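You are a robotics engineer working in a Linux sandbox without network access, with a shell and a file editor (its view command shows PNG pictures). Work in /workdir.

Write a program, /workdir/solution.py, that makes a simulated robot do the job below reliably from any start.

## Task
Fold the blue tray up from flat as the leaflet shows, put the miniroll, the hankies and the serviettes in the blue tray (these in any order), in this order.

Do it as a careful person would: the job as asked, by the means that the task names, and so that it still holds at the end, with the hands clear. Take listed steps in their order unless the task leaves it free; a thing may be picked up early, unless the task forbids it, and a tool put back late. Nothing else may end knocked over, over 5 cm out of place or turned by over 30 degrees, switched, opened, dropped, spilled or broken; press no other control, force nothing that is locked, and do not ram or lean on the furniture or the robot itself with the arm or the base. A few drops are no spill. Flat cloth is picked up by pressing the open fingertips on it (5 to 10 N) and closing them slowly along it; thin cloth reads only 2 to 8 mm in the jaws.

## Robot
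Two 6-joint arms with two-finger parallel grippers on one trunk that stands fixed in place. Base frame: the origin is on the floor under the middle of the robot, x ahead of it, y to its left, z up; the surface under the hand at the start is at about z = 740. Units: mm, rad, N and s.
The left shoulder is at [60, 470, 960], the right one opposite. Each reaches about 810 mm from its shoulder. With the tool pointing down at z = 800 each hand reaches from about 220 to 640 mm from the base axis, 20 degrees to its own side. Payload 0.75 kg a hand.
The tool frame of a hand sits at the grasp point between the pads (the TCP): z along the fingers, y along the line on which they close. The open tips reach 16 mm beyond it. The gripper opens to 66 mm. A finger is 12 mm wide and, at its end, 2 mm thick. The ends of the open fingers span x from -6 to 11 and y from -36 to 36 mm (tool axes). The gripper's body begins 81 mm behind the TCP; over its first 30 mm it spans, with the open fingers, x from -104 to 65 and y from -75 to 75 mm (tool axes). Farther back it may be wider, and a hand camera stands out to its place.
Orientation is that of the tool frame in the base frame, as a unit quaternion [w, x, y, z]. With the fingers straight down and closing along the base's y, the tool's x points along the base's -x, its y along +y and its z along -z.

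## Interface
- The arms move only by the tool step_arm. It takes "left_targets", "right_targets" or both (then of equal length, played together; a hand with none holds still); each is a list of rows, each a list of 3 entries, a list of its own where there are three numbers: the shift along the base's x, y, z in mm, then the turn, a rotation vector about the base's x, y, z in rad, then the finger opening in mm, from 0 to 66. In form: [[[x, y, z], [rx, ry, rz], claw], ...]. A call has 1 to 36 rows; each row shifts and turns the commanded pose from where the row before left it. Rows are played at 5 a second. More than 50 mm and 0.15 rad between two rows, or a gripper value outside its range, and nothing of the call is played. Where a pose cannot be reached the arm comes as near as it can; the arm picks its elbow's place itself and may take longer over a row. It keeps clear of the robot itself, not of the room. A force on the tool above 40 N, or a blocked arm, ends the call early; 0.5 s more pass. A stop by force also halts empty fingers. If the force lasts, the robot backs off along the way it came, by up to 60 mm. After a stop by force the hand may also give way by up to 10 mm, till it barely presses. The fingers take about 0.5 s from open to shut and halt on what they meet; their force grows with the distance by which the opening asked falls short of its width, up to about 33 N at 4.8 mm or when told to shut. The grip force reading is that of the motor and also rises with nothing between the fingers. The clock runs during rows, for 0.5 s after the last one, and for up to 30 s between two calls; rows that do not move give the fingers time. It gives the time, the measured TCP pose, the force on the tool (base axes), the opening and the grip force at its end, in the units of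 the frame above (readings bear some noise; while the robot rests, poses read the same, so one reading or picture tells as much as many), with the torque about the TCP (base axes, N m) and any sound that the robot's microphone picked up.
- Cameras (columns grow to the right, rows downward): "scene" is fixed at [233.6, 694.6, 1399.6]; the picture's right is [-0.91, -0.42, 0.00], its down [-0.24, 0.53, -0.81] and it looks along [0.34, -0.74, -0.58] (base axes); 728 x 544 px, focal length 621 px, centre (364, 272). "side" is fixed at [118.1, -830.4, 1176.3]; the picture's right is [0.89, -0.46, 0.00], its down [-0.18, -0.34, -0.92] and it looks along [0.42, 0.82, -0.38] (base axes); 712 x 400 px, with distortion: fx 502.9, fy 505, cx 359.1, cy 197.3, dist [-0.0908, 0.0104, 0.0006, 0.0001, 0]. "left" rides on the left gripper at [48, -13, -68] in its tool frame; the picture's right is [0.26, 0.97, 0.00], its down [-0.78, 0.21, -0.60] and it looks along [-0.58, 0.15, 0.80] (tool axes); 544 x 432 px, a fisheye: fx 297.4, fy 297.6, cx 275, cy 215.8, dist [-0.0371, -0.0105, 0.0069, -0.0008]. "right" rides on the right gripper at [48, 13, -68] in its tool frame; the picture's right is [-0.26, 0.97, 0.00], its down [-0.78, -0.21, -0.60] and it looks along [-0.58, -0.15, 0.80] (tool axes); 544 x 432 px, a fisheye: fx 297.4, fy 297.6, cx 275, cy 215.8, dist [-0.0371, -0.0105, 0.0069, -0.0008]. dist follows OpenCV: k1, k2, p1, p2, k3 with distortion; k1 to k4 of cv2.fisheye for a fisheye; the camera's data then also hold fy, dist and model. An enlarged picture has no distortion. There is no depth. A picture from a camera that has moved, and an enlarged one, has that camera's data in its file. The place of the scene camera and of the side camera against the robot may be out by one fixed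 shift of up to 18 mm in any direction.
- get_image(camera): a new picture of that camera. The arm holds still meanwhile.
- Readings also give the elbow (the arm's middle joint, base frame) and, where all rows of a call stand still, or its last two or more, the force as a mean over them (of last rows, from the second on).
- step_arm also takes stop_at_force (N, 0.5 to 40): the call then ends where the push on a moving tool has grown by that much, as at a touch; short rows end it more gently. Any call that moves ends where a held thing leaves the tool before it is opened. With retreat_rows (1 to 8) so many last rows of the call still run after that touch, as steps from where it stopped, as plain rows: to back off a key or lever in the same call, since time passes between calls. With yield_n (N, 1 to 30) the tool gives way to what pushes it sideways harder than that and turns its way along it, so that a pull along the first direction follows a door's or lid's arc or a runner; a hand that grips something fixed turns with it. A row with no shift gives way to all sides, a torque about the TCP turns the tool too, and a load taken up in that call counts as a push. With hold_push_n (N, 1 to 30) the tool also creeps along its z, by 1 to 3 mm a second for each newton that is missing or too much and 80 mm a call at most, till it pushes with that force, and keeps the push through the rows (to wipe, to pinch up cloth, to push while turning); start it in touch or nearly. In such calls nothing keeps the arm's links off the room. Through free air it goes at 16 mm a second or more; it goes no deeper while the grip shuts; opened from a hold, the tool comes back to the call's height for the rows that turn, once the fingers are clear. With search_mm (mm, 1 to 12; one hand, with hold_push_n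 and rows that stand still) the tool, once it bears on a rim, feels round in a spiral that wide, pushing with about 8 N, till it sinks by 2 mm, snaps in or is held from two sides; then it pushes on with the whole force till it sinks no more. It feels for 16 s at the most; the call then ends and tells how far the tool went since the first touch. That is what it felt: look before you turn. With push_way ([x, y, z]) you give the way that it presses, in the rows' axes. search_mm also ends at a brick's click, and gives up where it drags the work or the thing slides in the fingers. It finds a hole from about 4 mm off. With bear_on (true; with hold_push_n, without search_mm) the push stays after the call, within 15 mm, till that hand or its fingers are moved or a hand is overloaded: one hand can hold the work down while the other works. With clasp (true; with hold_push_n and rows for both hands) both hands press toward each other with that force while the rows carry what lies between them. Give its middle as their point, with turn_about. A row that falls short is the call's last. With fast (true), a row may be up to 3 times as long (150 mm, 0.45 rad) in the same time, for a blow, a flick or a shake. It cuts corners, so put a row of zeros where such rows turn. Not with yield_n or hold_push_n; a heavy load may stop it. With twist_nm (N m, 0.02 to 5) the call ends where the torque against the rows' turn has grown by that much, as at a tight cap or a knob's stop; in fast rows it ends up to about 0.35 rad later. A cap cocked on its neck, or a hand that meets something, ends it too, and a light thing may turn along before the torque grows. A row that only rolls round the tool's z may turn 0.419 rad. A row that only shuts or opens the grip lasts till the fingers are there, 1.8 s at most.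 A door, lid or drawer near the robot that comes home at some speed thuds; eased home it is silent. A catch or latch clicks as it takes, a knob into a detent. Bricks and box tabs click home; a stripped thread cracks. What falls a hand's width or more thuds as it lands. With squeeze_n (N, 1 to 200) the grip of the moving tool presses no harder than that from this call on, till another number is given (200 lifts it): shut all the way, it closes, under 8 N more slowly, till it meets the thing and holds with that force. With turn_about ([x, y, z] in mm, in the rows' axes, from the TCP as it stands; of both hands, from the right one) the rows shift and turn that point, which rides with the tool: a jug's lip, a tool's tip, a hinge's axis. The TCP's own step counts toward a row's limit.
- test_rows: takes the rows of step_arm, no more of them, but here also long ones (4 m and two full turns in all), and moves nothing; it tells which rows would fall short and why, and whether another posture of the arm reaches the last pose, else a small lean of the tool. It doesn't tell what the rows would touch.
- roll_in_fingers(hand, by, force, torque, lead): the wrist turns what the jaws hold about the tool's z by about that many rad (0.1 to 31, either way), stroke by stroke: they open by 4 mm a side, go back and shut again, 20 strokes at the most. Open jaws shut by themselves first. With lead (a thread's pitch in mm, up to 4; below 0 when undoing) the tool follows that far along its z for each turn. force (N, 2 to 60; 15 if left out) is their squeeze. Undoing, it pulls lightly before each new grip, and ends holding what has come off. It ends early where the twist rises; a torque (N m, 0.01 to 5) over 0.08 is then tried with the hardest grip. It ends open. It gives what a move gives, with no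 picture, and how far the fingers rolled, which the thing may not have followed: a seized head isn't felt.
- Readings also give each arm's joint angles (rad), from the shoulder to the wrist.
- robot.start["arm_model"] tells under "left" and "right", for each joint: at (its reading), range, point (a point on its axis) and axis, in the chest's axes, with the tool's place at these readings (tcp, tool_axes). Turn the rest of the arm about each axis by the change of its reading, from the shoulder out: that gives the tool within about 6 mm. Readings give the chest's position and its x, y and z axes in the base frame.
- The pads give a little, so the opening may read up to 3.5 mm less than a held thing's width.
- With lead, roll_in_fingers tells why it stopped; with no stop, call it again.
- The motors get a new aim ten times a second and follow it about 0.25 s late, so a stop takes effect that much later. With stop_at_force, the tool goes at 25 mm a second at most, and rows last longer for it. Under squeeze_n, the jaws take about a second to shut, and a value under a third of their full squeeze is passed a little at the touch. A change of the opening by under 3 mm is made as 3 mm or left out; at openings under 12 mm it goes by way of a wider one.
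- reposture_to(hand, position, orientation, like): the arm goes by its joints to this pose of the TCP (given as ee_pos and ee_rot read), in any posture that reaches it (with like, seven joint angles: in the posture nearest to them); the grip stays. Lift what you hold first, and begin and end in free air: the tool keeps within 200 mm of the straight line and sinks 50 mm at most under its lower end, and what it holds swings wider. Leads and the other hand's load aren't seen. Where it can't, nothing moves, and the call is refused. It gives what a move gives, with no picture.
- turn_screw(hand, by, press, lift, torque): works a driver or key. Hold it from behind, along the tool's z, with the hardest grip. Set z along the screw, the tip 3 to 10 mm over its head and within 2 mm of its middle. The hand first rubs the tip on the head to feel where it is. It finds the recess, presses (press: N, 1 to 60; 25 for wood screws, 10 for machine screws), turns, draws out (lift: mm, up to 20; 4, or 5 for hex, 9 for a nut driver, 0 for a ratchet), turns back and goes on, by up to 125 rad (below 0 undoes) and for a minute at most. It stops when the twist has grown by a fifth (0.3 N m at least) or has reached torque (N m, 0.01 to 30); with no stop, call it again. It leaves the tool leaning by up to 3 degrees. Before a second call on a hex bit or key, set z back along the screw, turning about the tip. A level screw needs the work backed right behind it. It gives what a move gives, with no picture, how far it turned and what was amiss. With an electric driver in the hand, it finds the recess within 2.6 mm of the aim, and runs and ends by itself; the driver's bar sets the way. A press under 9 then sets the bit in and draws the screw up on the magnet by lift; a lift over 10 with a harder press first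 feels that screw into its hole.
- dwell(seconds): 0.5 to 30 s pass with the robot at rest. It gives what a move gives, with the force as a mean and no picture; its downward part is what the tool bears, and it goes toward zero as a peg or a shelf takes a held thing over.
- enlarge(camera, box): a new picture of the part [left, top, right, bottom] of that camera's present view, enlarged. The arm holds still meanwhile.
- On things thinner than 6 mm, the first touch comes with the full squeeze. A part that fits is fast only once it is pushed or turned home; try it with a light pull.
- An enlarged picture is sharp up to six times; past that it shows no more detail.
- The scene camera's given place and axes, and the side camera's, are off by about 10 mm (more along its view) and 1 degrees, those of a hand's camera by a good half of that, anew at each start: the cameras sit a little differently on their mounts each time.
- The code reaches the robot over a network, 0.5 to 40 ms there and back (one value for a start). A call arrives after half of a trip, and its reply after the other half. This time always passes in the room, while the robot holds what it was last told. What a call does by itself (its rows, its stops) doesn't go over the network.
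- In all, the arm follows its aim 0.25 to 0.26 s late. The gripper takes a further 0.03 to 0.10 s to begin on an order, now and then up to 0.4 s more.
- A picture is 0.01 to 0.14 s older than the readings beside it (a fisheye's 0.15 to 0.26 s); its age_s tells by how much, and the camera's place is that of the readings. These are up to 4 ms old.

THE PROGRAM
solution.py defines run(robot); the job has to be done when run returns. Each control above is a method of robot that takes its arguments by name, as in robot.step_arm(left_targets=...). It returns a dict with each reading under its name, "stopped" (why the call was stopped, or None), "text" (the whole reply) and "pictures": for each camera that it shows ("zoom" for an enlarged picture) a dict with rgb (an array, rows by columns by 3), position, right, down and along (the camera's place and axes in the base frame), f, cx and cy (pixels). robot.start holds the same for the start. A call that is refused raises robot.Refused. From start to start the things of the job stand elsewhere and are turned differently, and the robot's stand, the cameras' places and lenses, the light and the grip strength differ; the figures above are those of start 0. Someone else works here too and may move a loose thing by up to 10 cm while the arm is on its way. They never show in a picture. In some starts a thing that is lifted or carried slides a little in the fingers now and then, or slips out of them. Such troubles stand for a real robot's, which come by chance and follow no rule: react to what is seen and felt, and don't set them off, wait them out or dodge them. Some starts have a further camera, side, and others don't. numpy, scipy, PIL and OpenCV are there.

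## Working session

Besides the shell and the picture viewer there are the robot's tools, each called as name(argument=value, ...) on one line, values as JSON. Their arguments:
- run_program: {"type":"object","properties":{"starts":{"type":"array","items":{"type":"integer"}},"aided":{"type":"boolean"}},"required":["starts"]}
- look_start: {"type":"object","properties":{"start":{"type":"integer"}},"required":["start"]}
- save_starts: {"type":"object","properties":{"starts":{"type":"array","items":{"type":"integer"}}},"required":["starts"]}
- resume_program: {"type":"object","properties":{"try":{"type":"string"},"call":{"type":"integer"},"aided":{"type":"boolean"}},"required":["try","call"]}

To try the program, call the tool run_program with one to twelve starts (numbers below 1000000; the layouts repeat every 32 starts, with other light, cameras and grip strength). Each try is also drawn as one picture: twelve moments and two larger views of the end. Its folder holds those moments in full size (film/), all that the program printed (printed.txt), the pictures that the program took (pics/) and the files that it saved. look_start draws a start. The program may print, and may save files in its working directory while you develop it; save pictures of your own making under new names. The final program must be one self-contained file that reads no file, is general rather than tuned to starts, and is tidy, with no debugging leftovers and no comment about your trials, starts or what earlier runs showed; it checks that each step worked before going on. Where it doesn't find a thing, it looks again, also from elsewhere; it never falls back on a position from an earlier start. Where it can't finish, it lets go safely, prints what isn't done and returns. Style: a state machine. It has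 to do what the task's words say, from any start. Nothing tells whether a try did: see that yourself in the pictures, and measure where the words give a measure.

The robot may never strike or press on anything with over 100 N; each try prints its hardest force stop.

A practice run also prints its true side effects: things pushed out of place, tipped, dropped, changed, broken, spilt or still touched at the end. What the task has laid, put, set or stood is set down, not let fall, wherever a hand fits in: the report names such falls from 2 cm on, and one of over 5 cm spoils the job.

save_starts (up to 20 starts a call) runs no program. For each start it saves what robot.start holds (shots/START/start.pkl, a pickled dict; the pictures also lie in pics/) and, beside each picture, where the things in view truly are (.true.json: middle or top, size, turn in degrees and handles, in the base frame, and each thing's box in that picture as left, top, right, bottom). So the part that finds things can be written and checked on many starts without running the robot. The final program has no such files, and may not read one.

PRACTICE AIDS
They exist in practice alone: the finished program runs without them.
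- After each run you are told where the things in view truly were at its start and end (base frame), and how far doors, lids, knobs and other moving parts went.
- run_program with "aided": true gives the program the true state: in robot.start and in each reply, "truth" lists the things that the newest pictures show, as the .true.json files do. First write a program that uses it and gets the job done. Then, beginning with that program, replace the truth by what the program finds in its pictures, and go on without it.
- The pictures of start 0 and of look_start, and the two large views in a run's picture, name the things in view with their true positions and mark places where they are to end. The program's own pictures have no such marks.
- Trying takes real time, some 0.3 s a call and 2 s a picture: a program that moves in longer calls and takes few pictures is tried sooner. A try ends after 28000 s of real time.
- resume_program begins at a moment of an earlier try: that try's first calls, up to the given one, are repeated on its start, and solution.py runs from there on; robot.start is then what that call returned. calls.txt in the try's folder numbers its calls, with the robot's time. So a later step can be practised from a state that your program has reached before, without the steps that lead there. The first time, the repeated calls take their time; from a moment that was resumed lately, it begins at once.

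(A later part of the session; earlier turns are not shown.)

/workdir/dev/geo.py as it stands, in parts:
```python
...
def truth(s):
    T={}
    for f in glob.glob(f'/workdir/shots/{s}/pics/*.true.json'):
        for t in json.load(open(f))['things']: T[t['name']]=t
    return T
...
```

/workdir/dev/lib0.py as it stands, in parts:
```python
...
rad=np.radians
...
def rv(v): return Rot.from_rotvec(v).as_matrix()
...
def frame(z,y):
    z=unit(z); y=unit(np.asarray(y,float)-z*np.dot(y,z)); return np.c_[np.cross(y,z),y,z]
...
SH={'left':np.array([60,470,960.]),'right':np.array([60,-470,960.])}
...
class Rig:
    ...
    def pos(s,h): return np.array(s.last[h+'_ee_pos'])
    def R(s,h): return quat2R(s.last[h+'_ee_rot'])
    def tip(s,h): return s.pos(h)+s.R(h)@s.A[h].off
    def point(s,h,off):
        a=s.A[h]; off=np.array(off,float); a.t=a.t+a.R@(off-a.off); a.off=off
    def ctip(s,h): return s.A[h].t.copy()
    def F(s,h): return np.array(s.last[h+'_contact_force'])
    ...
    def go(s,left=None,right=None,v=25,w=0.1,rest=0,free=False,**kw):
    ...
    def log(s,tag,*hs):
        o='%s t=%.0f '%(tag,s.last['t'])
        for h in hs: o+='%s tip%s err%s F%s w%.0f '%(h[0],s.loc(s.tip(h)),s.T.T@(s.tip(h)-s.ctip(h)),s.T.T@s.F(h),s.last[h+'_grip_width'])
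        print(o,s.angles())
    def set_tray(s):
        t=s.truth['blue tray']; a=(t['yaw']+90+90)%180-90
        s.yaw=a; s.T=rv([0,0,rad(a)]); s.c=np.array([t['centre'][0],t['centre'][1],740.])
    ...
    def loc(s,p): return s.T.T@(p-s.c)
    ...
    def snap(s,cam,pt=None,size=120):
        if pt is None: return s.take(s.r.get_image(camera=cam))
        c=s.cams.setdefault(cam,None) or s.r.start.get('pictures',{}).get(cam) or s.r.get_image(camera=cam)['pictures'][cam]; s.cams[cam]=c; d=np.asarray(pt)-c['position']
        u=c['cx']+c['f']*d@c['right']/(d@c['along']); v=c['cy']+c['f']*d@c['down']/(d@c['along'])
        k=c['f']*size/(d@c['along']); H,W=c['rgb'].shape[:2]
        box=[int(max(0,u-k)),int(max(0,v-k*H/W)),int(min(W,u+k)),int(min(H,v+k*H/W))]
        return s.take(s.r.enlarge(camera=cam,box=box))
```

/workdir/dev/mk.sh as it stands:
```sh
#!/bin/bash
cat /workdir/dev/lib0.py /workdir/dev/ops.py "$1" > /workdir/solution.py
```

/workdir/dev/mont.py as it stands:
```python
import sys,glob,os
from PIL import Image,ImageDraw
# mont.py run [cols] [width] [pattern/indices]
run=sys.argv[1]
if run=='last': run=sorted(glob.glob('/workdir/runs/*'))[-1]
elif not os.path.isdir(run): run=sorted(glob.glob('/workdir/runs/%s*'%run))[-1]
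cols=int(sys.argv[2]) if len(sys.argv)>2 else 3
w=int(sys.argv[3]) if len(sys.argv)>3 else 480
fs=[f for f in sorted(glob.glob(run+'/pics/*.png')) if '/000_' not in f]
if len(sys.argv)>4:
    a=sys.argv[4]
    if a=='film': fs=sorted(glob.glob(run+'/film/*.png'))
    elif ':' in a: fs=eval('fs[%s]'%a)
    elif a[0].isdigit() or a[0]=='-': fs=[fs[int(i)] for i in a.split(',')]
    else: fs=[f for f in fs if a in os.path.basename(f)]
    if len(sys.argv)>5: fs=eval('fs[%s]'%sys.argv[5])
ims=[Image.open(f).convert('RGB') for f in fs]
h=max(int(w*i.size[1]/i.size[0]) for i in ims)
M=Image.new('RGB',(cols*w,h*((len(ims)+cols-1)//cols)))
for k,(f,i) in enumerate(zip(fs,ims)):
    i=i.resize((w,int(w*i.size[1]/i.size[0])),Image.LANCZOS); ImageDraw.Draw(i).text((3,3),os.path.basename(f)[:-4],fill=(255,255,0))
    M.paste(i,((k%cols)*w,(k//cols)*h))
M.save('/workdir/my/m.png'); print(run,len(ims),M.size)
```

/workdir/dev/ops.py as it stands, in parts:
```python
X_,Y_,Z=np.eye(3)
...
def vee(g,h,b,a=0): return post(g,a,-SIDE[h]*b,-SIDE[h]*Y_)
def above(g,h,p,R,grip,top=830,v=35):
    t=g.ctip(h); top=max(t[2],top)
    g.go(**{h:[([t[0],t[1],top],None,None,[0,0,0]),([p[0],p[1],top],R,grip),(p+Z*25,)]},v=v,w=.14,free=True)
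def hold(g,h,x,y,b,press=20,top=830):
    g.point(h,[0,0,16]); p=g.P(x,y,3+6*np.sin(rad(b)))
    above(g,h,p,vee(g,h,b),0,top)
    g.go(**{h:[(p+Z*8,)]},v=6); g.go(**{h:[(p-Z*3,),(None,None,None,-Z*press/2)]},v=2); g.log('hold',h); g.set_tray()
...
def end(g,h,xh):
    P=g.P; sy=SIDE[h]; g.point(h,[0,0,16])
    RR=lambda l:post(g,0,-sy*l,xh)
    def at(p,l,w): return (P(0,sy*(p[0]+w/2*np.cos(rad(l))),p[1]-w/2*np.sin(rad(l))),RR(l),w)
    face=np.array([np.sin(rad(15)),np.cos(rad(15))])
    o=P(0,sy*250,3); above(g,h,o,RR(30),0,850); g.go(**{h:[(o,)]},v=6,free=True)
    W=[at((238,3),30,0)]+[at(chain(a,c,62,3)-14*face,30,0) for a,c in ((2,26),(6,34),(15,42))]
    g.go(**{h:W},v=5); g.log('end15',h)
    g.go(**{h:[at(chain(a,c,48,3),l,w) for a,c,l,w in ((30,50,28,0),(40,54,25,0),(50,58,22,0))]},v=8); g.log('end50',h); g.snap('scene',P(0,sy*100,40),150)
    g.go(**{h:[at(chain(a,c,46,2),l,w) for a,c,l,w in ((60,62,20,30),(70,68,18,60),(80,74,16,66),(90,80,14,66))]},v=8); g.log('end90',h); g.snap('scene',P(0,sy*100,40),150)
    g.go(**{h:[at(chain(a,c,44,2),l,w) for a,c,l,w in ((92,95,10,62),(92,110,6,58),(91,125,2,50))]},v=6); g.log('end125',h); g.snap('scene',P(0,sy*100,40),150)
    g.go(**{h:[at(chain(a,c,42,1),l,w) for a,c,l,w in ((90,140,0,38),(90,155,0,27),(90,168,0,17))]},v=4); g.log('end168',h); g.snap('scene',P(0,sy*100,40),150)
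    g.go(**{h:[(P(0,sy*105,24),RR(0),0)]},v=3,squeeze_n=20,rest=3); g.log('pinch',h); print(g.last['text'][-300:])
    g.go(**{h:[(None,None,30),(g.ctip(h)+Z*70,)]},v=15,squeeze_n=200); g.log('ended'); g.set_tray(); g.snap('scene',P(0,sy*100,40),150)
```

run_program(starts=[0], aided=true)

```text
start 0: the program ran to its end; ended at 181 s after 121 calls; force stops 1, the hardest at 40 N; side effects: smp tray is still touched; picture: runs/030_start0/film.png
truly, at the start (base frame, mm): blue tray middle [428.0, -38.0, 741.0], turned -92.0 degrees; miniroll middle [532.0, 359.0, 789.0], turned -37.0 degrees; blue tray inside top [432.0, -38.0, 743.0], turned -92.0 degrees; hankies middle [681.0, -271.0, 753.0], turned 89.0 degrees; serviettes middle [589.0, -413.0, 758.0], turned 93.0 degrees; blue tray left front ear middle [338.0, 101.0, 741.0], turned to 0.0 degrees (shut 90.0, open 0.0); blue tray right wall top middle [421.0, -212.0, 741.0], turned to 0.0 degrees (shut 90.0, open 0.0); blue tray right front ear middle [326.0, -168.0, 741.0], turned to 0.0 degrees (shut 90.0, open 0.0); blue tray right outer wall middle [422.0, -177.0, 741.0], turned to 0.0 degrees (shut 90.0, open 0.0); blue tray left wall top middle [436.0, 137.0, 741.0], turned to 0.0 degrees (shut 90.0, open 0.0); blue tray right inner wall middle [419.0, -247.0, 741.0], turned to 0.0 degrees (shut 90.0, open 0.0); blue tray left outer wall middle [434.0, 102.0, 741.0], turned to 0.0 degrees (shut 90.0, open 0.0); blue tray left inner wall middle [437.0, 171.0, 741.0], turned to 0.0 degrees (shut 90.0, open 0.0); blue tray front wall middle [330.0, -33.0, 741.0], turned to 0.0 degrees (shut 90.0, open 0.0); blue tray right back ear middle [519.0, -176.0, 741.0], turned to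 0.0 degrees (shut 90.0, open 0.0); blue tray left back ear middle [531.0, 93.0, 741.0], turned to 0.0 degrees (shut 90.0, open 0.0)
truly, at the end (base frame, mm): blue tray middle [423.0, -41.0, 741.0], turned -91.0 degrees; miniroll middle [532.0, 359.0, 789.0], turned -37.0 degrees; blue tray inside top [427.0, -41.0, 743.0], turned -91.0 degrees; hankies middle [681.0, -271.0, 753.0], turned 89.0 degrees; serviettes middle [589.0, -413.0, 758.0], turned 93.0 degrees; blue tray right inner wall middle [419.0, -251.0, 743.0], turned to 0.6 degrees (shut 90.0, open 0.0); blue tray right wall top middle [419.0, -216.0, 742.0], turned to 1.3 degrees (shut 90.0, open 0.0); blue tray right outer wall middle [420.0, -181.0, 741.0], turned to 0.0 degrees (shut 90.0, open 0.0); blue tray back wall middle [489.0, -43.0, 773.0], turned to 89.5 degrees (shut 90.0, open 0.0); blue tray front wall middle [326.0, -40.0, 751.0], turned to 17.9 degrees (shut 90.0, open 0.0); blue tray left outer wall middle [425.0, 99.0, 741.0], turned to 0.0 degrees (shut 90.0, open 0.0); blue tray right back ear middle [506.0, -171.0, 772.0], turned to -39.5 degrees (shut 90.0, open 0.0); blue tray left front ear middle [330.0, 95.0, 751.0], turned to 0.0 degrees (shut 90.0, open 0.0); blue tray right front ear middle [325.0, -174.0, 751.0], turned to 0.6 degrees (shut 90.0, open 0.0); blue tray left back ear middle [511.0, 85.0, 772.0], turned to -39.6 degrees (shut 90.0, open 0.0); blue tray left wall top middle [426.0, 133.0, 742.0], turned to 0.1 degrees (shut 90.0, open 0.0)
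truly, parts that move: blue tray left front ear turns from 90 (shut) to 0 (open) degrees: 0 at the start, 0 to 0.1 on the way, 0 at the end; blue tray right wall top turns from 90 (shut) to 0 (open) degrees: 0 at the start, -0.3 to 1.8 on the way, 1.3 at the end; blue tray right front ear turns from 90 (shut) to 0 (open) degrees: 0 at the start, 0 to 0.7 on the way, 0.6 at the end; blue tray right outer wall turns from 90 (shut) to 0 (open) degrees: 0 at the start, -0.1 to 0.7 on the way, 0 at the end; blue tray left wall top turns from 90 (shut) to 0 (open) degrees: 0 at the start, 0 to 0.5 on the way, 0.1 at the end; blue tray right inner wall turns from 90 (shut) to 0 (open) degrees: 0 at the start, -0.8 to 3.3 on the way, 0.6 at the end; blue tray left outer wall turns from 90 (shut) to 0 (open) degrees: 0 at the start, -0.1 to 0.4 on the way, 0 at the end; blue tray left inner wall turns from 90 (shut) to 0 (open) degrees: 0 at the start, -0.1 to 0 on the way, -0.1 at the end
nt wall a0=0.1 z-1.0 F19 to-4.4 z-0.9 F-9,12 press 0.5 F-8,34 | r-2.6 dA0.1 q1.29>-0.75 x1.0 F-9,30 | w63.2 w62.0 [20 w61.1 F-14,27 a20.4] [42 w60.1 F-10,29 a42.3] -> 16.2 t=90 [414. -46.] -2.0
sweep45 t=96 r tip[-91.9 -63.2  40.1] err[10.6  1.8  2.7] F[-0.5 -0.1 -5.7] w0  fw=18.2 bw=21.6 | [424.0, -43.0, 741.0] -90.0 t0
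sweep90 t=98 r tip[-51.6 -67.8  50.7] err[17.9 -2.8  1.3] F[-5.6 -6.6  1.8] w0  fw=18.2 bw=21.6 | [424.0, -43.0, 741.0] -90.0 t0
sweep135 t=100 r tip[-20.8 -71.   31.5] err[13.9 -6.  -6. ] F[-6.1 -5.4  1.4] w0  fw=18.2 bw=21.6 | [424.0, -43.0, 741.0] -90.0 t0
sweepend t=102 r tip[-16.1 -71.8   3.3] err[  4.1  -6.8 -11. ] F[-6.9 -7.1  8.2] w0  fw=18.1 bw=21.6 | [424.0, -42.0, 741.0] -90.0 t0
swept t=105  fw=18.1 bw=21.6 | [424.0, -42.0, 741.0] -90.0 t0
hold t=112 l tip[-13.8  30.1   3.4] err[2.2 0.1 1. ] F[ 0.3 -2.  17.7] w0  fw=18.1 bw=21.6 | [424.0, -42.0, 741.0] -90.0 t0
sweep45 t=119 r tip[107.  -74.9  37.6] err[ 4.4 -4.9  0.1] F[17.   6.3 -4.3] w0  fw=18.1 bw=57.1 | [422.0, -43.0, 741.0] -91.0 t0
sweep90 t=121 r tip[ 66.  -73.7  47.5] err[-3.5 -3.7 -1.9] F[12.8  3.  -0.3] w0  fw=18.1 bw=96.2 | [422.0, -43.0, 741.0] -91.0 t0
sweep135 t=122 r tip[ 30.4 -72.7  35.4] err[-4.3 -2.7 -2. ] F[15.2  7.5  1.3] w0  fw=18.1 bw=136.3 lbe=-2.7 rbe=-2.7 | [421.0, -43.0, 741.0] -92.0 t0
sweepend t=124 r tip[ 25.9 -72.7  27. ] err[ 5.7 -2.7 12.7] F[ 4.9 -1.  23.3] w0  fw=18.1 bw=147.9 lbe=-28.9 rbe=-28.9 | [421.0, -43.0, 741.0] -92.0 t0
more t=125 r tip[ 21.9 -72.6  20.3] err[ 1.7 -2.6  5.9] F[ 6.   1.2 23.2] w0  fw=18.0 bw=157.6 lbe=-62.6 rbe=-62.6 | [421.0, -43.0, 741.0] -92.0 t0
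more t=126 r tip[ 20.6 -72.7  17.5] err[ 0.4 -2.7  3.2] F[ 4.4  0.7 27.8] w0  fw=18.0 bw=161.5 lbe=-78.6 rbe=-78.6 | [421.0, -43.0, 741.0] -92.0 t0
more t=127 r tip[ 20.5 -72.7  17.4] err[ 0.3 -2.7  3.1] F[ 4.3  1.2 30.7] w0  fw=18.0 bw=161.6 lbe=-78.8 rbe=-78.7 | [421.0, -43.0, 741.0] -92.0 t0
swept t=131  fw=18.0 bw=89.6 lbe=-39.6 rbe=-39.6 | [421.0, -43.0, 741.0] -92.0 t0
right inner wall a0=-0.1 z-0.0 F13 to4.5 z3.1 F-3,2 press 0.3 F-2,23 | r1.6 dA-0.0 q0.93>-0.76 x1.0 F-8,24 | w50.5 w44.3 [20 w43.4 F-6,16 a-0.8] -> -0.8 t=157 [421. -43.] -2.0
right inner wall a0=-0.8 to-1.6 z1.6 F-9,9 press 0.4 F-11,26 | r1.6 dA1.9 q-0.44>-0.93 x0.5 F-13,31 | w46.8 w42.8 [20 w44.0 F-11,21 a0.5] -> 0.5 t=169 [422. -42.] -1.0
right inner wall a0=0.5 to1.4 z2.0 F-5,5 press -0.1 F-7,25 | r1.6 dA2.8 q-0.45>-0.93 x0.2 F-10,28 | w65.7 w65.4 [20 w45.9 F-8,19 a0.6] -> 0.6 t=181 [423. -41.] -1.0
```

```bash
cd /workdir && head -12 $(ls -d runs/* | tail -1)/printed.txt | cut -c1-260; python3 dev/mont.py last 2 640
```

```text
drag0 t=7 l tip[ -1.3 141.1   2.1] err[-1.3  1.1  1.6] F[ 2.4 -1.6 19. ] w0 r tip[  -3.  -142.5    2.7] err[-3.  -2.5  2.2] F[-3.5 -2.7 22.4] w0   | [428.0, -38.0, 741.0] -92.0 t0
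drag1 t=8 l tip[-19.  127.5   2.6] err[-1.6  0.   2.1] F[10.7 -0.6  7.2] w0 r tip[  -9.6 -156.6    3. ] err[-1.9 -4.2  2.5] F[ 6.1  6.6 10.8] w0   | [417.0, -49.0, 741.0] -90.0 t0
dragged t=11   | [417.0, -49.0, 742.0] -90.0 t0
hold t=17 l tip[15.9 30.4  3.1] err[-0.1  0.4  0.6] F[ 0.2 -1.6 23.1] w0   | [418.0, -50.0, 741.0] -90.0 t0
   !! right hand out of reach, approached as far as the arm can: row 4 (row 4: joint 6 at its end (1 is at the shoulder); short by 2.0 mm and 0.052 rad)
back wall a0=0.1 z-0.5 F12 to-2.1 z-0.1 F-16,-1 press 0.4 F-9,25 | r-2.0 dA-0.3 q0.72>-0.16 x0.3 F-16,18 | w61.7 w61.1 [20 w60.8 F-18,18 a20.3] [42 w59.5 F-10,22 a34.5] -> -0.0 t=37 [416. -50.] -1.0
   !! stopped in row 5 (right hand): the force on the tool passed its limit at 40 N (the readings are from after the stop); the commanded pose is now the measured one
   !! right hand out of reach, approached as far as the arm can: row 4 (row 4: joint 6 at its end (1 is at the shoulder); short by 3.0 mm and 0.052 rad)
back wall a0=-0.0 to-13.6 z2.0 F-17,-4 press 1.4 F-7,18 | r-2.0 dA0.3 q0.61>-0.65 x3.8 F-14,15 | w65.4 w62.9 [20 w60.1 F-10,15 a28.3] [42 w59.2 F-2,19 a43.1] -> 8.2 t=55 [420. -45.] 0.0
   !! right hand out of reach, approached as far as the arm can: row 5 (row 5: joint 6 at its end (1 is at the shoulder); short by 4.0 mm and 0.07 rad)
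back wall a0=8.2 to-1.5 z-0.3 F-17,2 press -0.4 F-13,28 | r-2.0 dA0.1 q1.17>-0.92 x1.0 F-21,24 | w60.8 w60.8 [20 w59.8 F-17,23 a35.5] [42 w57.0 F-8,25 a50.2] -> 16.1 t=70 [412. -45.] -2.0
front wall a0=0.1 z-1.0 F19 to-4.4 z-0.9 F-9,12 press 0.5 F-8,34 | r-2.6 dA0.1 q1.29>-0.75 x1.0 F-9,30 | w63.2 w62.0 [20 w61.1 F-14,27 a20.4] [42 w60.1 F-10,29 a42.3] -> 16.2 t=90 [414. -46.] -2.0
/workdir/runs/030_start0 1 (1280, 357)
```

```bash
cd /workdir
awk '$2>=88 && $2<=92' runs/030_start0/calls.txt
cat >> dev/ops.py <<'E'
def hook(g,h,sx,y,b,a0,last=150,r=48,k=.65,roll=10):
    P=g.P; RR=lambda l:vee(g,h,b,-sx*l); sg=np.sign(RR(0)[:,1]@(g.T@X_))*sx
    g.point(h,[0,sg*33,16])
    at=lambda r,a,o=0:P(sx*(66.5+r*np.cos(rad(a))+o*np.sin(rad(a))),y,1.4+r*np.sin(rad(a))-o*np.cos(rad(a)))
    def ff(a,f=1,fr=0):
        n=f*k*(36+2.4*a)/r; a=rad(a); return g.T@np.array([-sx*(n*np.sin(a)+fr*np.cos(a)),0,n*np.cos(a)-fr*np.sin(a)])
    e=66.5+64*np.cos(rad(a0)); z0=max(1.5,64*np.sin(rad(a0))-12)
    o=P(sx*(e+8),y,z0); above(g,h,o,RR(roll),66,800); g.go(**{h:[(o,)]},v=4); g.log('hook0',h)
    a1=np.degrees(np.arcsin(z0/60))
    g.go(**{h:[(P(sx*(e-5),y,z0),),(None,None,None,ff(a0,0,2.5)),(at(59,a1+10),None,None,ff(a0+10,.5,2.5)),(at(56,35),None,None,ff(35,.8,2)),(at(r+3,50),RR(roll/2),None,ff(50,1,1))]},v=4); g.log('hook50',h)
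    W=lambda *A:[(at(r,a,3),RR(0),None,ff(a)) for a in A]
    g.go(**{h:W(65,80,95)},v=7); g.log('hook95',h)
    g.go(**{h:W(110,125,140,last)},v=7); g.log('hookend',h)
    for i in range(4):
        p=g.loc(g.tip(h)); am=np.degrees(np.arctan2(p[2]-1.4,sx*p[0]-66.5))+3
        if am>last-2: break
        g.go(**{h:[(None,None,None,g.A[h].F-Z*min((last-am)*.4,4))]}); g.log('more %.0f'%am,h)
    g.go(**{h:[(at(r,a,3),None,None,ff(a,f)) for a,f in ((135,.6),(115,.3),(100,.1),(85,0))]+[(at(r+5,72),),(at(r+5,72)+Z*30,)]},v=14); g.log('hooked'); g.set_tray()
def crease4(g,h,E,az,xh,name,N=12,press=18,gap=6,bias=3,top=40,r=-5):
    P=g.P; D=g.T@np.array([np.cos(rad(az)),np.sin(rad(az)),0]); E=P(E[0],E[1],0)
    R0=g.T@frame(-Z,np.cross(-Z,xh)); sg=np.sign(R0[:,1]@D); ax=np.cross(Z,D)
    RR=lambda a: rv(ax*rad(a))@R0
    oa,ob=np.array([-4,-sg*33,16]),np.array([-4,sg*33,16])
    ang=lambda: g.truth['blue tray '+name]['now']
    zs=lambda: np.array([(g.pos(h)+g.R(h)@o)[2]-740 for o in (oa,ob)])
    tq=lambda: np.array(g.last[h+'_ft_torque'])@ax
    g.point(h,oa); A=E-D*gap; o='%s a0=%.1f'%(name,ang())
    above(g,h,A,RR(r),66,830); g.go(**{h:[(A+Z*8,)]},v=6)
    g.go(**{h:[(A-Z*1,)]},v=2); zt=g.tip(h)[2]; o+=' z%.1f F%.0f'%(zt-740,g.F(h)[2])
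    for i in range(5):
        x=(g.tip(h)-E)@D; z=g.tip(h)[2]-zt; o+=' (%.1f %.1f %.0f)'%(x,z,g.F(h)[2])
        if x>-1 and z<.5: break
        g.go(**{h:[(g.ctip(h)+D*3*(z<1)-Z*max(z,0),)]},v=3)
    t1=g.tip(h); g.go(**{h:[(None,None,None,-Z*press/2)]})
    for i in range(12):
        z0=zs(); r+=1.2 if z0[1]-z0[0]>5 else .6
        g.go(**{h:[(None,RR(r))]})
        if i==0: zA=zs()[0]
        elif tq()<-.05 or zs()[0]>zA+.5: break
    o+=' r%.1f dA%.1f q%.2f x%.1f F%.0f,%.0f'%(r,zs()[0]-zA,tq(),(g.tip(h)-t1)@D,g.F(h)@D,g.F(h)[2])
    g.point(h,ob)
    g.go(**{h:[(None,None,45)]},squeeze_n=N); o+=' | w%.1f'%g.last[h+'_grip_width']
    g.go(**{h:[(None,RR(r+2),None,-Z*press/2+D*bias)]},w=.02); o+=' w%.1f'%g.last[h+'_grip_width']
    for a in (20,top):
        g.go(**{h:[(None,RR(a))]},w=.08); o+=' [%d w%.1f F%.0f,%.0f a%.1f]'%(a,g.last[h+'_grip_width'],g.F(h)@D,g.F(h)[2],ang())
        if g.last[h+'_grip_width']<50: break
    g.go(**{h:[(None,None,66,[0,0,0])]},squeeze_n=200)
    g.go(**{h:[(g.ctip(h)+Z*20,),(g.ctip(h)+Z*60,RR(0))]},v=12,w=.14); g.set_tray(); print(o,'-> %.1f t=%.0f'%(ang(),g.last['t']),g.c[:2],g.yaw)
    return ang()
def settle(g):
    g.go(**{h:[(g.ctip(h)+Z*70,)] for h in SH},free=True,v=20)
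    for i in range(2): g.go(**{h:[(g.ctip(h)+Z*8,)] for h in SH},free=True)
    g.set_tray()
E
cat > dev/e13.py <<'E'
def run(robot):
    g=Rig(robot); settle(g); now=lambda n:g.truth['blue tray '+n]['now']
    hold(g,'left',10,30,24)
    hook(g,'right',-1,-65,14,now('front wall'))
    if now('front wall')<60: return
    g.go(left=[(None,None,None,[0,0,0]),(g.ctip('left')+Z*20,)]); g.set_tray()
    hold(g,'left',-10,30,24,top=760)
    hook(g,'right',1,-70,18,now('back wall'))
    g.snap('side',g.P(0,0,0),250)
    if now('back wall')<60: return
    for i in range(2):
        if crease4(g,'right',(0,-240),90,X_,'right inner wall')>11: break
    g.snap('side',g.P(0,0,0),250)
E
dev/mk.sh dev/e13.py
```

```text
59 88.3 s step_arm
60 90.3 s step_arm
61 92.0 s step_arm
```

resume_program(try="030_start0", call=60, aided=true)

```text
start 0: the program ran to its end; ended at 159 s after 43 calls; force stops 1, the hardest at 40 N; side effects: smp tray is still touched; picture: runs/031_start0/film.png
truly, at the start (base frame, mm): blue tray middle [428.0, -38.0, 741.0], turned -92.0 degrees; miniroll middle [532.0, 359.0, 789.0], turned -37.0 degrees; blue tray inside top [432.0, -38.0, 743.0], turned -92.0 degrees; hankies middle [681.0, -271.0, 753.0], turned 89.0 degrees; serviettes middle [589.0, -413.0, 758.0], turned 93.0 degrees; blue tray left front ear middle [338.0, 101.0, 741.0], turned to 0.0 degrees (shut 90.0, open 0.0); blue tray right wall top middle [421.0, -212.0, 741.0], turned to 0.0 degrees (shut 90.0, open 0.0); blue tray right front ear middle [326.0, -168.0, 741.0], turned to 0.0 degrees (shut 90.0, open 0.0); blue tray right outer wall middle [422.0, -177.0, 741.0], turned to 0.0 degrees (shut 90.0, open 0.0); blue tray left wall top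 middle [436.0, 137.0, 741.0], turned to 0.0 degrees (shut 90.0, open 0.0); blue tray right inner wall middle [419.0, -247.0, 741.0], turned to 0.0 degrees (shut 90.0, open 0.0); blue tray left outer wall middle [434.0, 102.0, 741.0], turned to 0.0 degrees (shut 90.0, open 0.0); blue tray left inner wall middle [437.0, 171.0, 741.0], turned to 0.0 degrees (shut 90.0, open 0.0); blue tray front wall middle [330.0, -33.0, 741.0], turned to 0.0 degrees (shut 90.0, open 0.0); blue tray right back ear middle [519.0, -176.0, 741.0], turned to 0.0 degrees (shut 90.0, open 0.0); blue tray left back ear middle [531.0, 93.0, 741.0], turned to 0.0 degrees (shut 90.0, open 0.0)
truly, at the end (base frame, mm): blue tray middle [411.0, -47.0, 741.0], turned -94.0 degrees; miniroll middle [532.0, 359.0, 789.0], turned -37.0 degrees; blue tray inside top [415.0, -47.0, 743.0], turned -94.0 degrees; hankies middle [681.0, -271.0, 753.0], turned 89.0 degrees; serviettes middle [589.0, -413.0, 758.0], turned 93.0 degrees; blue tray right inner wall middle [396.0, -254.0, 750.0], turned to 14.4 degrees (shut 90.0, open 0.0); blue tray front wall middle [337.0, -41.0, 772.0], turned to 76.1 degrees (shut 90.0, open 0.0); blue tray right wall top middle [399.0, -221.0, 742.0], turned to 0.7 degrees (shut 90.0, open 0.0); blue tray back wall middle [485.0, -52.0, 772.0], turned to 74.9 degrees (shut 90.0, open 0.0); blue tray left outer wall middle [421.0, 93.0, 742.0], turned to 0.3 degrees (shut 90.0, open 0.0); blue tray right outer wall middle [401.0, -186.0, 741.0], turned to 0.0 degrees (shut 90.0, open 0.0); blue tray right back ear middle [479.0, -186.0, 770.0], turned to -5.8 degrees (shut 90.0, open 0.0); blue tray left front ear middle [340.0, 93.0, 769.0], turned to -12.5 degrees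 (shut 90.0, open 0.0); blue tray right front ear middle [322.0, -175.0, 769.0], turned to -12.5 degrees (shut 90.0, open 0.0); blue tray left back ear middle [497.0, 82.0, 770.0], turned to -5.8 degrees (shut 90.0, open 0.0); blue tray left wall top middle [423.0, 128.0, 742.0], turned to 0.0 degrees (shut 90.0, open 0.0)
truly, parts that move: blue tray left front ear turns from 90 (shut) to 0 (open) degrees: 0 at the start, -30.4 to 0.1 on the way, -12.5 at the end; blue tray right wall top turns from 90 (shut) to 0 (open) degrees: 0 at the start, 0 to 8.5 on the way, 0.7 at the end; blue tray right front ear turns from 90 (shut) to 0 (open) degrees: 0 at the start, -30.4 to 0.7 on the way, -12.5 at the end; blue tray right outer wall turns from 90 (shut) to 0 (open) degrees: 0 at the start, -0.2 to 0.7 on the way, 0 at the end; blue tray left wall top turns from 90 (shut) to 0 (open) degrees: 0 at the start, 0 to 0.5 on the way, 0 at the end; blue tray right inner wall turns from 90 (shut) to 0 (open) degrees: 0 at the start, -0.1 to 40.2 on the way, 14.4 at the end; blue tray left outer wall turns from 90 (shut) to 0 (open) degrees: 0 at the start, -0.1 to 0.8 on the way, 0.3 at the end; blue tray left inner wall turns from 90 (shut) to 0 (open) degrees: 0 at the start, -0.1 to 0 on the way, -0.1 at the end
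hold t=98 l tip[ 8.9 29.1  3.2] err[-1.1 -0.9  0.7] F[ 1.9 -3.6 20. ] w0  fw=16.2 bw=21.7 | [414.0, -46.0, 741.0] -92.0 t0
hook0 t=102 r tip[-138.3  -68.2    6.2] err[-2.3 -3.2  0.3] F[-1.7 -0.7  4.2] w66  fw=16.2 bw=21.7 | [414.0, -46.0, 741.0] -92.0 t0
hook50 t=106 r tip[-100.4  -64.7   41.1] err[-1.1  0.3  0.6] F[-9.5 -7.7  1.2] w66  fw=56.5 bw=21.7 | [414.0, -46.0, 741.0] -92.0 t0
hook95 t=108 r tip[-63.4 -62.1  49.3] err[ 1.9  2.9 -0.2] F[-10.6  -5.8   0.6] w66  fw=94.6 bw=21.7 | [414.0, -46.0, 741.0] -92.0 t0
hookend t=110 r tip[-27.7 -62.8  29.7] err[-1.3  2.2  1.7] F[-11.1  -6.4  18.4] w66  fw=144.7 bw=21.7 lfe=-19.4 rfe=-19.4 | [414.0, -46.0, 741.0] -92.0 t0
more 147 t=110 r tip[-25.7 -62.8  27.5] err[ 0.7  2.2 -0.5] F[-11.9  -7.2  16.5] w66  fw=148.2 bw=21.7 lfe=-30.4 rfe=-30.4 | [414.0, -46.0, 741.0] -92.0 t0
hooked t=113  fw=76.4 bw=21.7 lfe=-12.6 rfe=-12.6 | [414.0, -46.0, 741.0] -92.0 t0
hold t=119 l tip[-8.5 29.3  3.2] err[ 1.5 -0.7  0.8] F[ 5.4 -6.3 18.9] w0  fw=76.3 bw=21.7 lfe=-12.6 rfe=-12.6 | [415.0, -46.0, 741.0] -92.0 t0
hook0 t=123 r tip[133.2 -71.6   9.3] err[-0.7 -1.6 -2.4] F[1.2 0.9 3.3] w66  fw=76.3 bw=21.6 lfe=-12.6 rfe~-12.6 | [415.0, -46.0, 741.0] -92.0 t0
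hook50 t=127 r tip[ 94.8 -70.8  33.9] err[-4.5 -0.8 -6.6] F[14.   7.9 -5.9] w66  fw=76.3 bw=59.4 lfe=-12.6 rfe=-12.6 | [414.0, -46.0, 741.0] -92.0 t0
hook95 t=129 r tip[ 57.7 -72.   43.6] err[-7.6 -2.  -5.9] F[12.9  7.2 -5.4] w66  fw=76.2 bw=98.4 lfe=-12.6 rfe=-12.5 | [412.0, -47.0, 741.0] -93.0 t0
hookend t=131 r tip[ 27.7 -73.2  30.2] err[ 1.2 -3.2  2.2] F[ 7.7  1.2 14.8] w66  fw=76.1 bw=140.8 lfe=-12.6 lbe=-10.5 rfe=-12.5 rbe=-10.5 | [411.0, -47.0, 741.0] -94.0 t0
more 146 t=132 r tip[ 26.2 -73.   28.4] err[-0.3 -3.   0.4] F[ 7.   0.7 13.6] w66  fw=76.1 bw=143.7 lfe=-12.6 lbe=-18.5 rfe=-12.5 rbe=-18.5 | [411.0, -47.0, 741.0] -94.0 t0
hooked t=134  fw=76.1 bw=74.9 lfe=-12.6 lbe=-5.9 rfe=-12.5 rbe=-5.9 | [411.0, -47.0, 741.0] -94.0 t0
right inner wall a0=-0.1 z-0.3 F6 (-3.2 0.0 6) (-0.7 0.6 3) (1.0 -0.0 3) r-3.2 dA-0.1 q-0.59 x-0.1 F-6,20 | w65.4 w65.4 [20 w64.2 F-12,21 a15.8] [40 w62.6 F-15,24 a40.2] -> 14.4 t=159 [411. -47.] -4.0
```

```bash
cd /workdir && head -5 $(ls -d runs/* | tail -1)/printed.txt | cut -c1-260; python3 dev/mont.py last 2 640
```

```text
hold t=98 l tip[ 8.9 29.1  3.2] err[-1.1 -0.9  0.7] F[ 1.9 -3.6 20. ] w0  fw=16.2 bw=21.7 | [414.0, -46.0, 741.0] -92.0 t0
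hook0 t=102 r tip[-138.3  -68.2    6.2] err[-2.3 -3.2  0.3] F[-1.7 -0.7  4.2] w66  fw=16.2 bw=21.7 | [414.0, -46.0, 741.0] -92.0 t0
hook50 t=106 r tip[-100.4  -64.7   41.1] err[-1.1  0.3  0.6] F[-9.5 -7.7  1.2] w66  fw=56.5 bw=21.7 | [414.0, -46.0, 741.0] -92.0 t0
hook95 t=108 r tip[-63.4 -62.1  49.3] err[ 1.9  2.9 -0.2] F[-10.6  -5.8   0.6] w66  fw=94.6 bw=21.7 | [414.0, -46.0, 741.0] -92.0 t0
hookend t=110 r tip[-27.7 -62.8  29.7] err[-1.3  2.2  1.7] F[-11.1  -6.4  18.4] w66  fw=144.7 bw=21.7 lfe=-19.4 rfe=-19.4 | [414.0, -46.0, 741.0] -92.0 t0
/workdir/runs/031_start0 3 (1280, 718)
```

View /workdir/my/m.png

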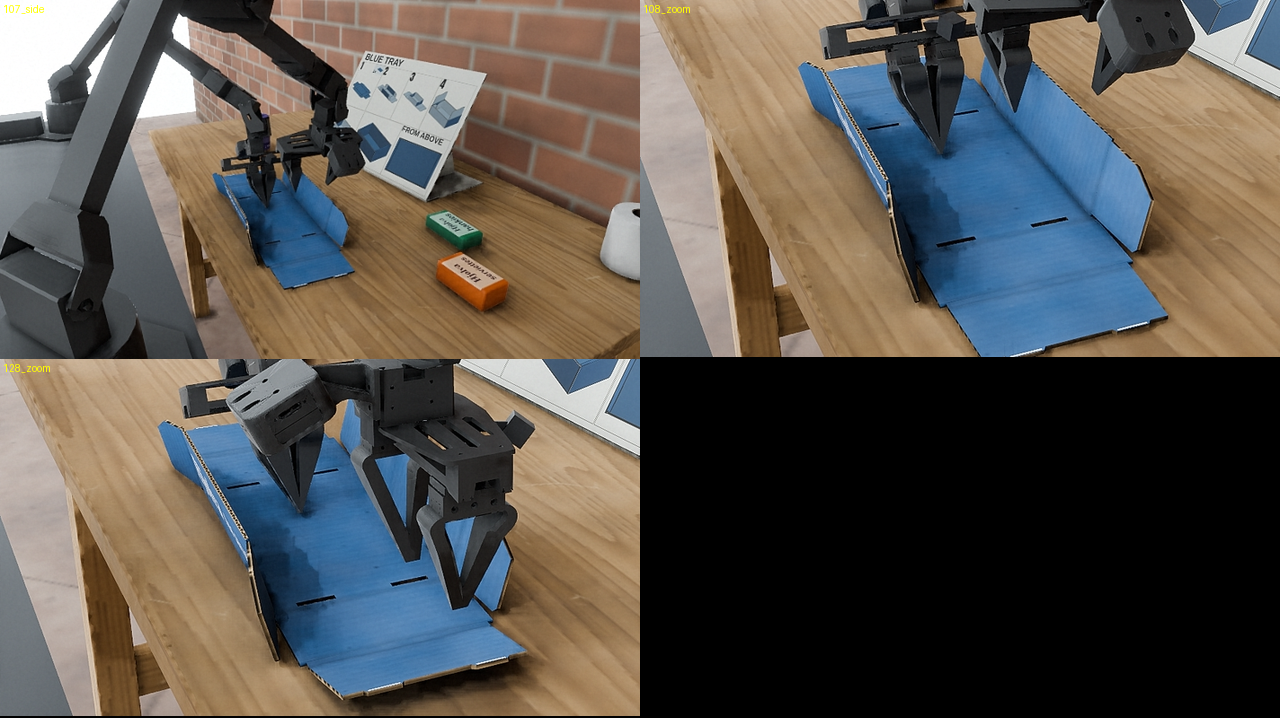

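```bash
cd /workdir && tail -4 runs/031_start0/calls.txt; head -3 runs/031_start0/calls.txt; grep -n '!!' runs/031_start0/printed.txt; nproc; uptime
```

```text
100 156.1 s step_arm
101 157.4 s step_arm
102 159.3 s step_arm
103 159.4 s enlarge
1 3.8 s step_arm
2 4.7 s step_arm
3 6.8 s step_arm
2
 00:49:03 up  3:28,  0 users,  load average: 0.01, 0.02, 0.00
```

```bash
cd /workdir && cat >> dev/ops.py <<'E'
def ear(g,h,sx,b=0,z=40,r=40,wend=18):
    P=g.P; R=vee(g,h,b); sy=SIDE[h]
    g.point(h,[0,0,16])
    def at(a,w,r=r,o=7):
        a=rad(a); X=66.5-r*np.sin(a)+o*np.cos(a); Y=105+r*np.cos(a)+o*np.sin(a)
        return P(sx*(X+w/2),sy*Y,z)
    o=P(sx*112,sy*145,z); above(g,h,o,R,0,835); g.go(**{h:[(o,)]},v=15,free=True)
    g.go(**{h:[(at(a,w),None,w) for a,w in ((0,0),(20,10),(40,30),(60,50))]},v=9); g.log('ear60',h)
    g.go(**{h:[(at(a,w),None,w) for a,w in ((75,66),(90,66),(105,66),(120,58))]},v=7); g.log('ear120',h); g.snap('side',P(0,sy*100,40),130)
    g.go(**{h:[(at(135,46,o=4),None,46),(P(sx*(75-wend/2),sy*(105-r+4),z),None,wend)]},v=4,rest=1); g.log('earend',h); g.snap('side',P(0,sy*100,40),130)
    g.go(**{h:[(at(130,50,o=4),None,50),(at(100,66),None,66),(at(75,66),),(at(75,66)+Z*50,)]},v=12); g.log('eared'); g.set_tray()
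E
sed -i "s/g.snap('scene',P(0,sy\*100,40),150)/g.snap('side',P(0,sy*100,40),130)/g" dev/ops.py
cat > dev/e14.py <<'E'
def run(robot):
    g=Rig(robot); settle(g); now=lambda n:g.truth['blue tray '+n]['now']
    hold(g,'left',0,35,20)
    ear(g,'right',-1); ear(g,'right',1)
    g.snap('side',g.P(0,-100,40),130); g.snap('right')
    if min(now('right front ear'),now('right back ear'))<60: return
    end(g,'right',X_)
    g.snap('right')
E
dev/mk.sh dev/e14.py
```

```text
(no output)
```

resume_program(try="031_start0", call=103, aided=true)

```text
start 0: the program ran to its end; ended at 199 s after 26 calls; force stops 0; side effects: smp tray is still touched; picture: runs/032_start0/film.png
truly, at the start (base frame, mm): blue tray middle [428.0, -38.0, 741.0], turned -92.0 degrees; miniroll middle [532.0, 359.0, 789.0], turned -37.0 degrees; blue tray inside top [432.0, -38.0, 743.0], turned -92.0 degrees; hankies middle [681.0, -271.0, 753.0], turned 89.0 degrees; serviettes middle [589.0, -413.0, 758.0], turned 93.0 degrees; blue tray left front ear middle [338.0, 101.0, 741.0], turned to 0.0 degrees (shut 90.0, open 0.0); blue tray right wall top middle [421.0, -212.0, 741.0], turned to 0.0 degrees (shut 90.0, open 0.0); blue tray right front ear middle [326.0, -168.0, 741.0], turned to 0.0 degrees (shut 90.0, open 0.0); blue tray right outer wall middle [422.0, -177.0, 741.0], turned to 0.0 degrees (shut 90.0, open 0.0); blue tray left wall top middle [436.0, 137.0, 741.0], turned to 0.0 degrees (shut 90.0, open 0.0); blue tray right inner wall middle [419.0, -247.0, 741.0], turned to 0.0 degrees (shut 90.0, open 0.0); blue tray left outer wall middle [434.0, 102.0, 741.0], turned to 0.0 degrees (shut 90.0, open 0.0); blue tray left inner wall middle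 [437.0, 171.0, 741.0], turned to 0.0 degrees (shut 90.0, open 0.0); blue tray front wall middle [330.0, -33.0, 741.0], turned to 0.0 degrees (shut 90.0, open 0.0); blue tray right back ear middle [519.0, -176.0, 741.0], turned to 0.0 degrees (shut 90.0, open 0.0); blue tray left back ear middle [531.0, 93.0, 741.0], turned to 0.0 degrees (shut 90.0, open 0.0)
truly, at the end (base frame, mm): blue tray middle [415.0, -30.0, 741.0], turned -89.0 degrees; miniroll middle [532.0, 359.0, 789.0], turned -37.0 degrees; blue tray inside top [419.0, -30.0, 743.0], turned -89.0 degrees; hankies middle [681.0, -271.0, 753.0], turned 89.0 degrees; serviettes middle [589.0, -413.0, 758.0], turned 93.0 degrees; blue tray right back ear middle [492.0, -163.0, 771.0], turned to 1.5 degrees (shut 90.0, open 0.0); blue tray front wall middle [341.0, -32.0, 772.0], turned to 76.2 degrees (shut 90.0, open 0.0); blue tray back wall middle [490.0, -29.0, 772.0], turned to 75.0 degrees (shut 90.0, open 0.0); blue tray left outer wall middle [412.0, 110.0, 742.0], turned to 0.7 degrees (shut 90.0, open 0.0); blue tray left back ear middle [489.0, 106.0, 770.0], turned to -5.8 degrees (shut 90.0, open 0.0); blue tray left front ear middle [332.0, 102.0, 769.0], turned to -12.5 degrees (shut 90.0, open 0.0); blue tray right outer wall middle [419.0, -170.0, 741.0], turned to 0.0 degrees (shut 90.0, open 0.0); blue tray left wall top middle [411.0, 144.0, 742.0], turned to -0.0 degrees (shut 90.0, open 0.0); blue tray right wall top middle [419.0, -205.0, 742.0], turned to 0.7 degrees (shut 90.0, open 0.0); blue tray right inner wall middle [420.0, -238.0, 750.0], turned to 14.3 degrees (shut 90.0, open 0.0); blue tray right front ear middle [346.0, -167.0, 771.0], turned to 2.0 degrees (shut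 90.0, open 0.0)
truly, parts that move: blue tray left front ear turns from 90 (shut) to 0 (open) degrees: 0 at the start, -30.4 to 0.1 on the way, -12.5 at the end; blue tray right wall top turns from 90 (shut) to 0 (open) degrees: 0 at the start, 0 to 8.5 on the way, 0.7 at the end; blue tray right front ear turns from 90 (shut) to 0 (open) degrees: 0 at the start, -30.4 to 13.7 on the way, 2 at the end; blue tray right outer wall turns from 90 (shut) to 0 (open) degrees: 0 at the start, -6.8 to 0.5 on the way, 0 at the end; blue tray left wall top turns from 90 (shut) to 0 (open) degrees: 0 at the start, 0 to 0.1 on the way, -0 at the end; blue tray right inner wall turns from 90 (shut) to 0 (open) degrees: 0 at the start, -0.1 to 40.2 on the way, 14.3 at the end; blue tray left outer wall turns from 90 (shut) to 0 (open) degrees: 0 at the start, 0 to 2 on the way, 0.7 at the end; blue tray left inner wall turns from 90 (shut) to 0 (open) degrees: 0 at the start, -0.1 to 0 on the way, -0.1 at the end
hold t=167 l tip[ 0.9 36.6  2.9] err[0.9 1.6 0.8] F[-1.9  1.7 21.6] w0  fw=75.7 bw=74.4 lfe=-12.5 lbe=-5.8 rfe~-12.5 rbe=-5.8 riw=14.4 | [405.0, -37.0, 741.0] -94.0 t0
ear60 t=180 r tip[ -66.7 -136.9   37.6] err[-6.3 -5.8 -2.4] F[-10.7 -12.8   6.4] w49  fw=121.3 bw=74.4 lfe=-12.5 lbe=-5.8 rfe=13.7 rbe=-5.8 low=2.0 row=-6.8 rwt=4.7 riw=14.4 | [407.0, -37.0, 744.0] -93.0 t2
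ear120 t=182 r tip[-59.  -91.6  38.9] err[-1.7 -0.6 -1.1] F[-5.8 -8.3  2.3] w57  fw=119.9 bw=74.2 lfe=-12.5 lbe=-5.8 rbe~-5.8 riw=14.4 | [416.0, -32.0, 741.0] -89.0 t0
earend t=184 r tip[-67.4 -67.8  37.3] err[-1.4  1.2 -2.7] F[-5.4 -7.5  2.1] w18  fw=96.1 bw=74.2 lfe=-12.5 lbe=-5.8 rbe~-5.8 riw=14.4 | [416.0, -32.0, 741.0] -89.0 t0
eared t=187  fw=76.5 bw=74.2 lfe=-12.5 lbe=-5.8 rfe=2.3 rbe~-5.8 riw=14.4 | [416.0, -32.0, 741.0] -88.0 t0
ear60 t=192 r tip[  70.5 -146.5   42.5] err[ 10.1 -15.5   2.5] F[-6.7 -9.3  1.4] w50  fw=76.4 bw=107.9 lfe=-12.5 lbe=-5.8 rfe=2.2 rbe=11.7 row=-2.4 rwt=2.1 riw=14.4 | [413.0, -33.0, 742.0] -90.0 t1
ear120 t=194 r tip[  77.3 -118.6   43.8] err[ 20.  -27.6   3.8] F[ -7.5 -14.7   5.4] w58  fw=76.4 bw=109.2 lfe=-12.5 lbe=-5.8 rfe=2.2 rbe=11.3 row=-2.5 rwt=2.0 riw=14.4 | [412.0, -33.0, 743.0] -90.0 t1
earend t=197 r tip[  96.3 -113.6   43.7] err[ 30.3 -44.6   3.7] F[-10.1 -21.8   5.5] w18  fw=76.3 bw=83.3 lfe=-12.5 lbe=-5.8 rfe~2.2 riw=14.4 | [418.0, -30.0, 741.0] -87.0 t0
eared t=199  fw=76.2 bw=75.0 lfe=-12.5 lbe=-5.8 rfe=2.0 riw=14.3 | [415.0, -30.0, 741.0] -89.0 t0
```

```bash
cd /workdir && head -7 $(ls -d runs/* | tail -1)/printed.txt | cut -c1-260; python3 dev/mont.py last 3 500 1:
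```

```text
hold t=167 l tip[ 0.9 36.6  2.9] err[0.9 1.6 0.8] F[-1.9  1.7 21.6] w0  fw=75.7 bw=74.4 lfe=-12.5 lbe=-5.8 rfe~-12.5 rbe=-5.8 riw=14.4 | [405.0, -37.0, 741.0] -94.0 t0
ear60 t=180 r tip[ -66.7 -136.9   37.6] err[-6.3 -5.8 -2.4] F[-10.7 -12.8   6.4] w49  fw=121.3 bw=74.4 lfe=-12.5 lbe=-5.8 rfe=13.7 rbe=-5.8 low=2.0 row=-6.8 rwt=4.7 riw=14.4 | [407.0, -37.0, 744.0] -93.0 t2
ear120 t=182 r tip[-59.  -91.6  38.9] err[-1.7 -0.6 -1.1] F[-5.8 -8.3  2.3] w57  fw=119.9 bw=74.2 lfe=-12.5 lbe=-5.8 rbe~-5.8 riw=14.4 | [416.0, -32.0, 741.0] -89.0 t0
earend t=184 r tip[-67.4 -67.8  37.3] err[-1.4  1.2 -2.7] F[-5.4 -7.5  2.1] w18  fw=96.1 bw=74.2 lfe=-12.5 lbe=-5.8 rbe~-5.8 riw=14.4 | [416.0, -32.0, 741.0] -89.0 t0
eared t=187  fw=76.5 bw=74.2 lfe=-12.5 lbe=-5.8 rfe=2.3 rbe~-5.8 riw=14.4 | [416.0, -32.0, 741.0] -88.0 t0
ear60 t=192 r tip[  70.5 -146.5   42.5] err[ 10.1 -15.5   2.5] F[-6.7 -9.3  1.4] w50  fw=76.4 bw=107.9 lfe=-12.5 lbe=-5.8 rfe=2.2 rbe=11.7 row=-2.4 rwt=2.1 riw=14.4 | [413.0, -33.0, 742.0] -90.0 t1
ear120 t=194 r tip[  77.3 -118.6   43.8] err[ 20.  -27.6   3.8] F[ -7.5 -14.7   5.4] w58  fw=76.4 bw=109.2 lfe=-12.5 lbe=-5.8 rfe=2.2 rbe=11.3 row=-2.5 rwt=2.0 riw=14.4 | [412.0, -33.0, 743.0] -90.0 t1
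/workdir/runs/032_start0 7 (1500, 1191)
```

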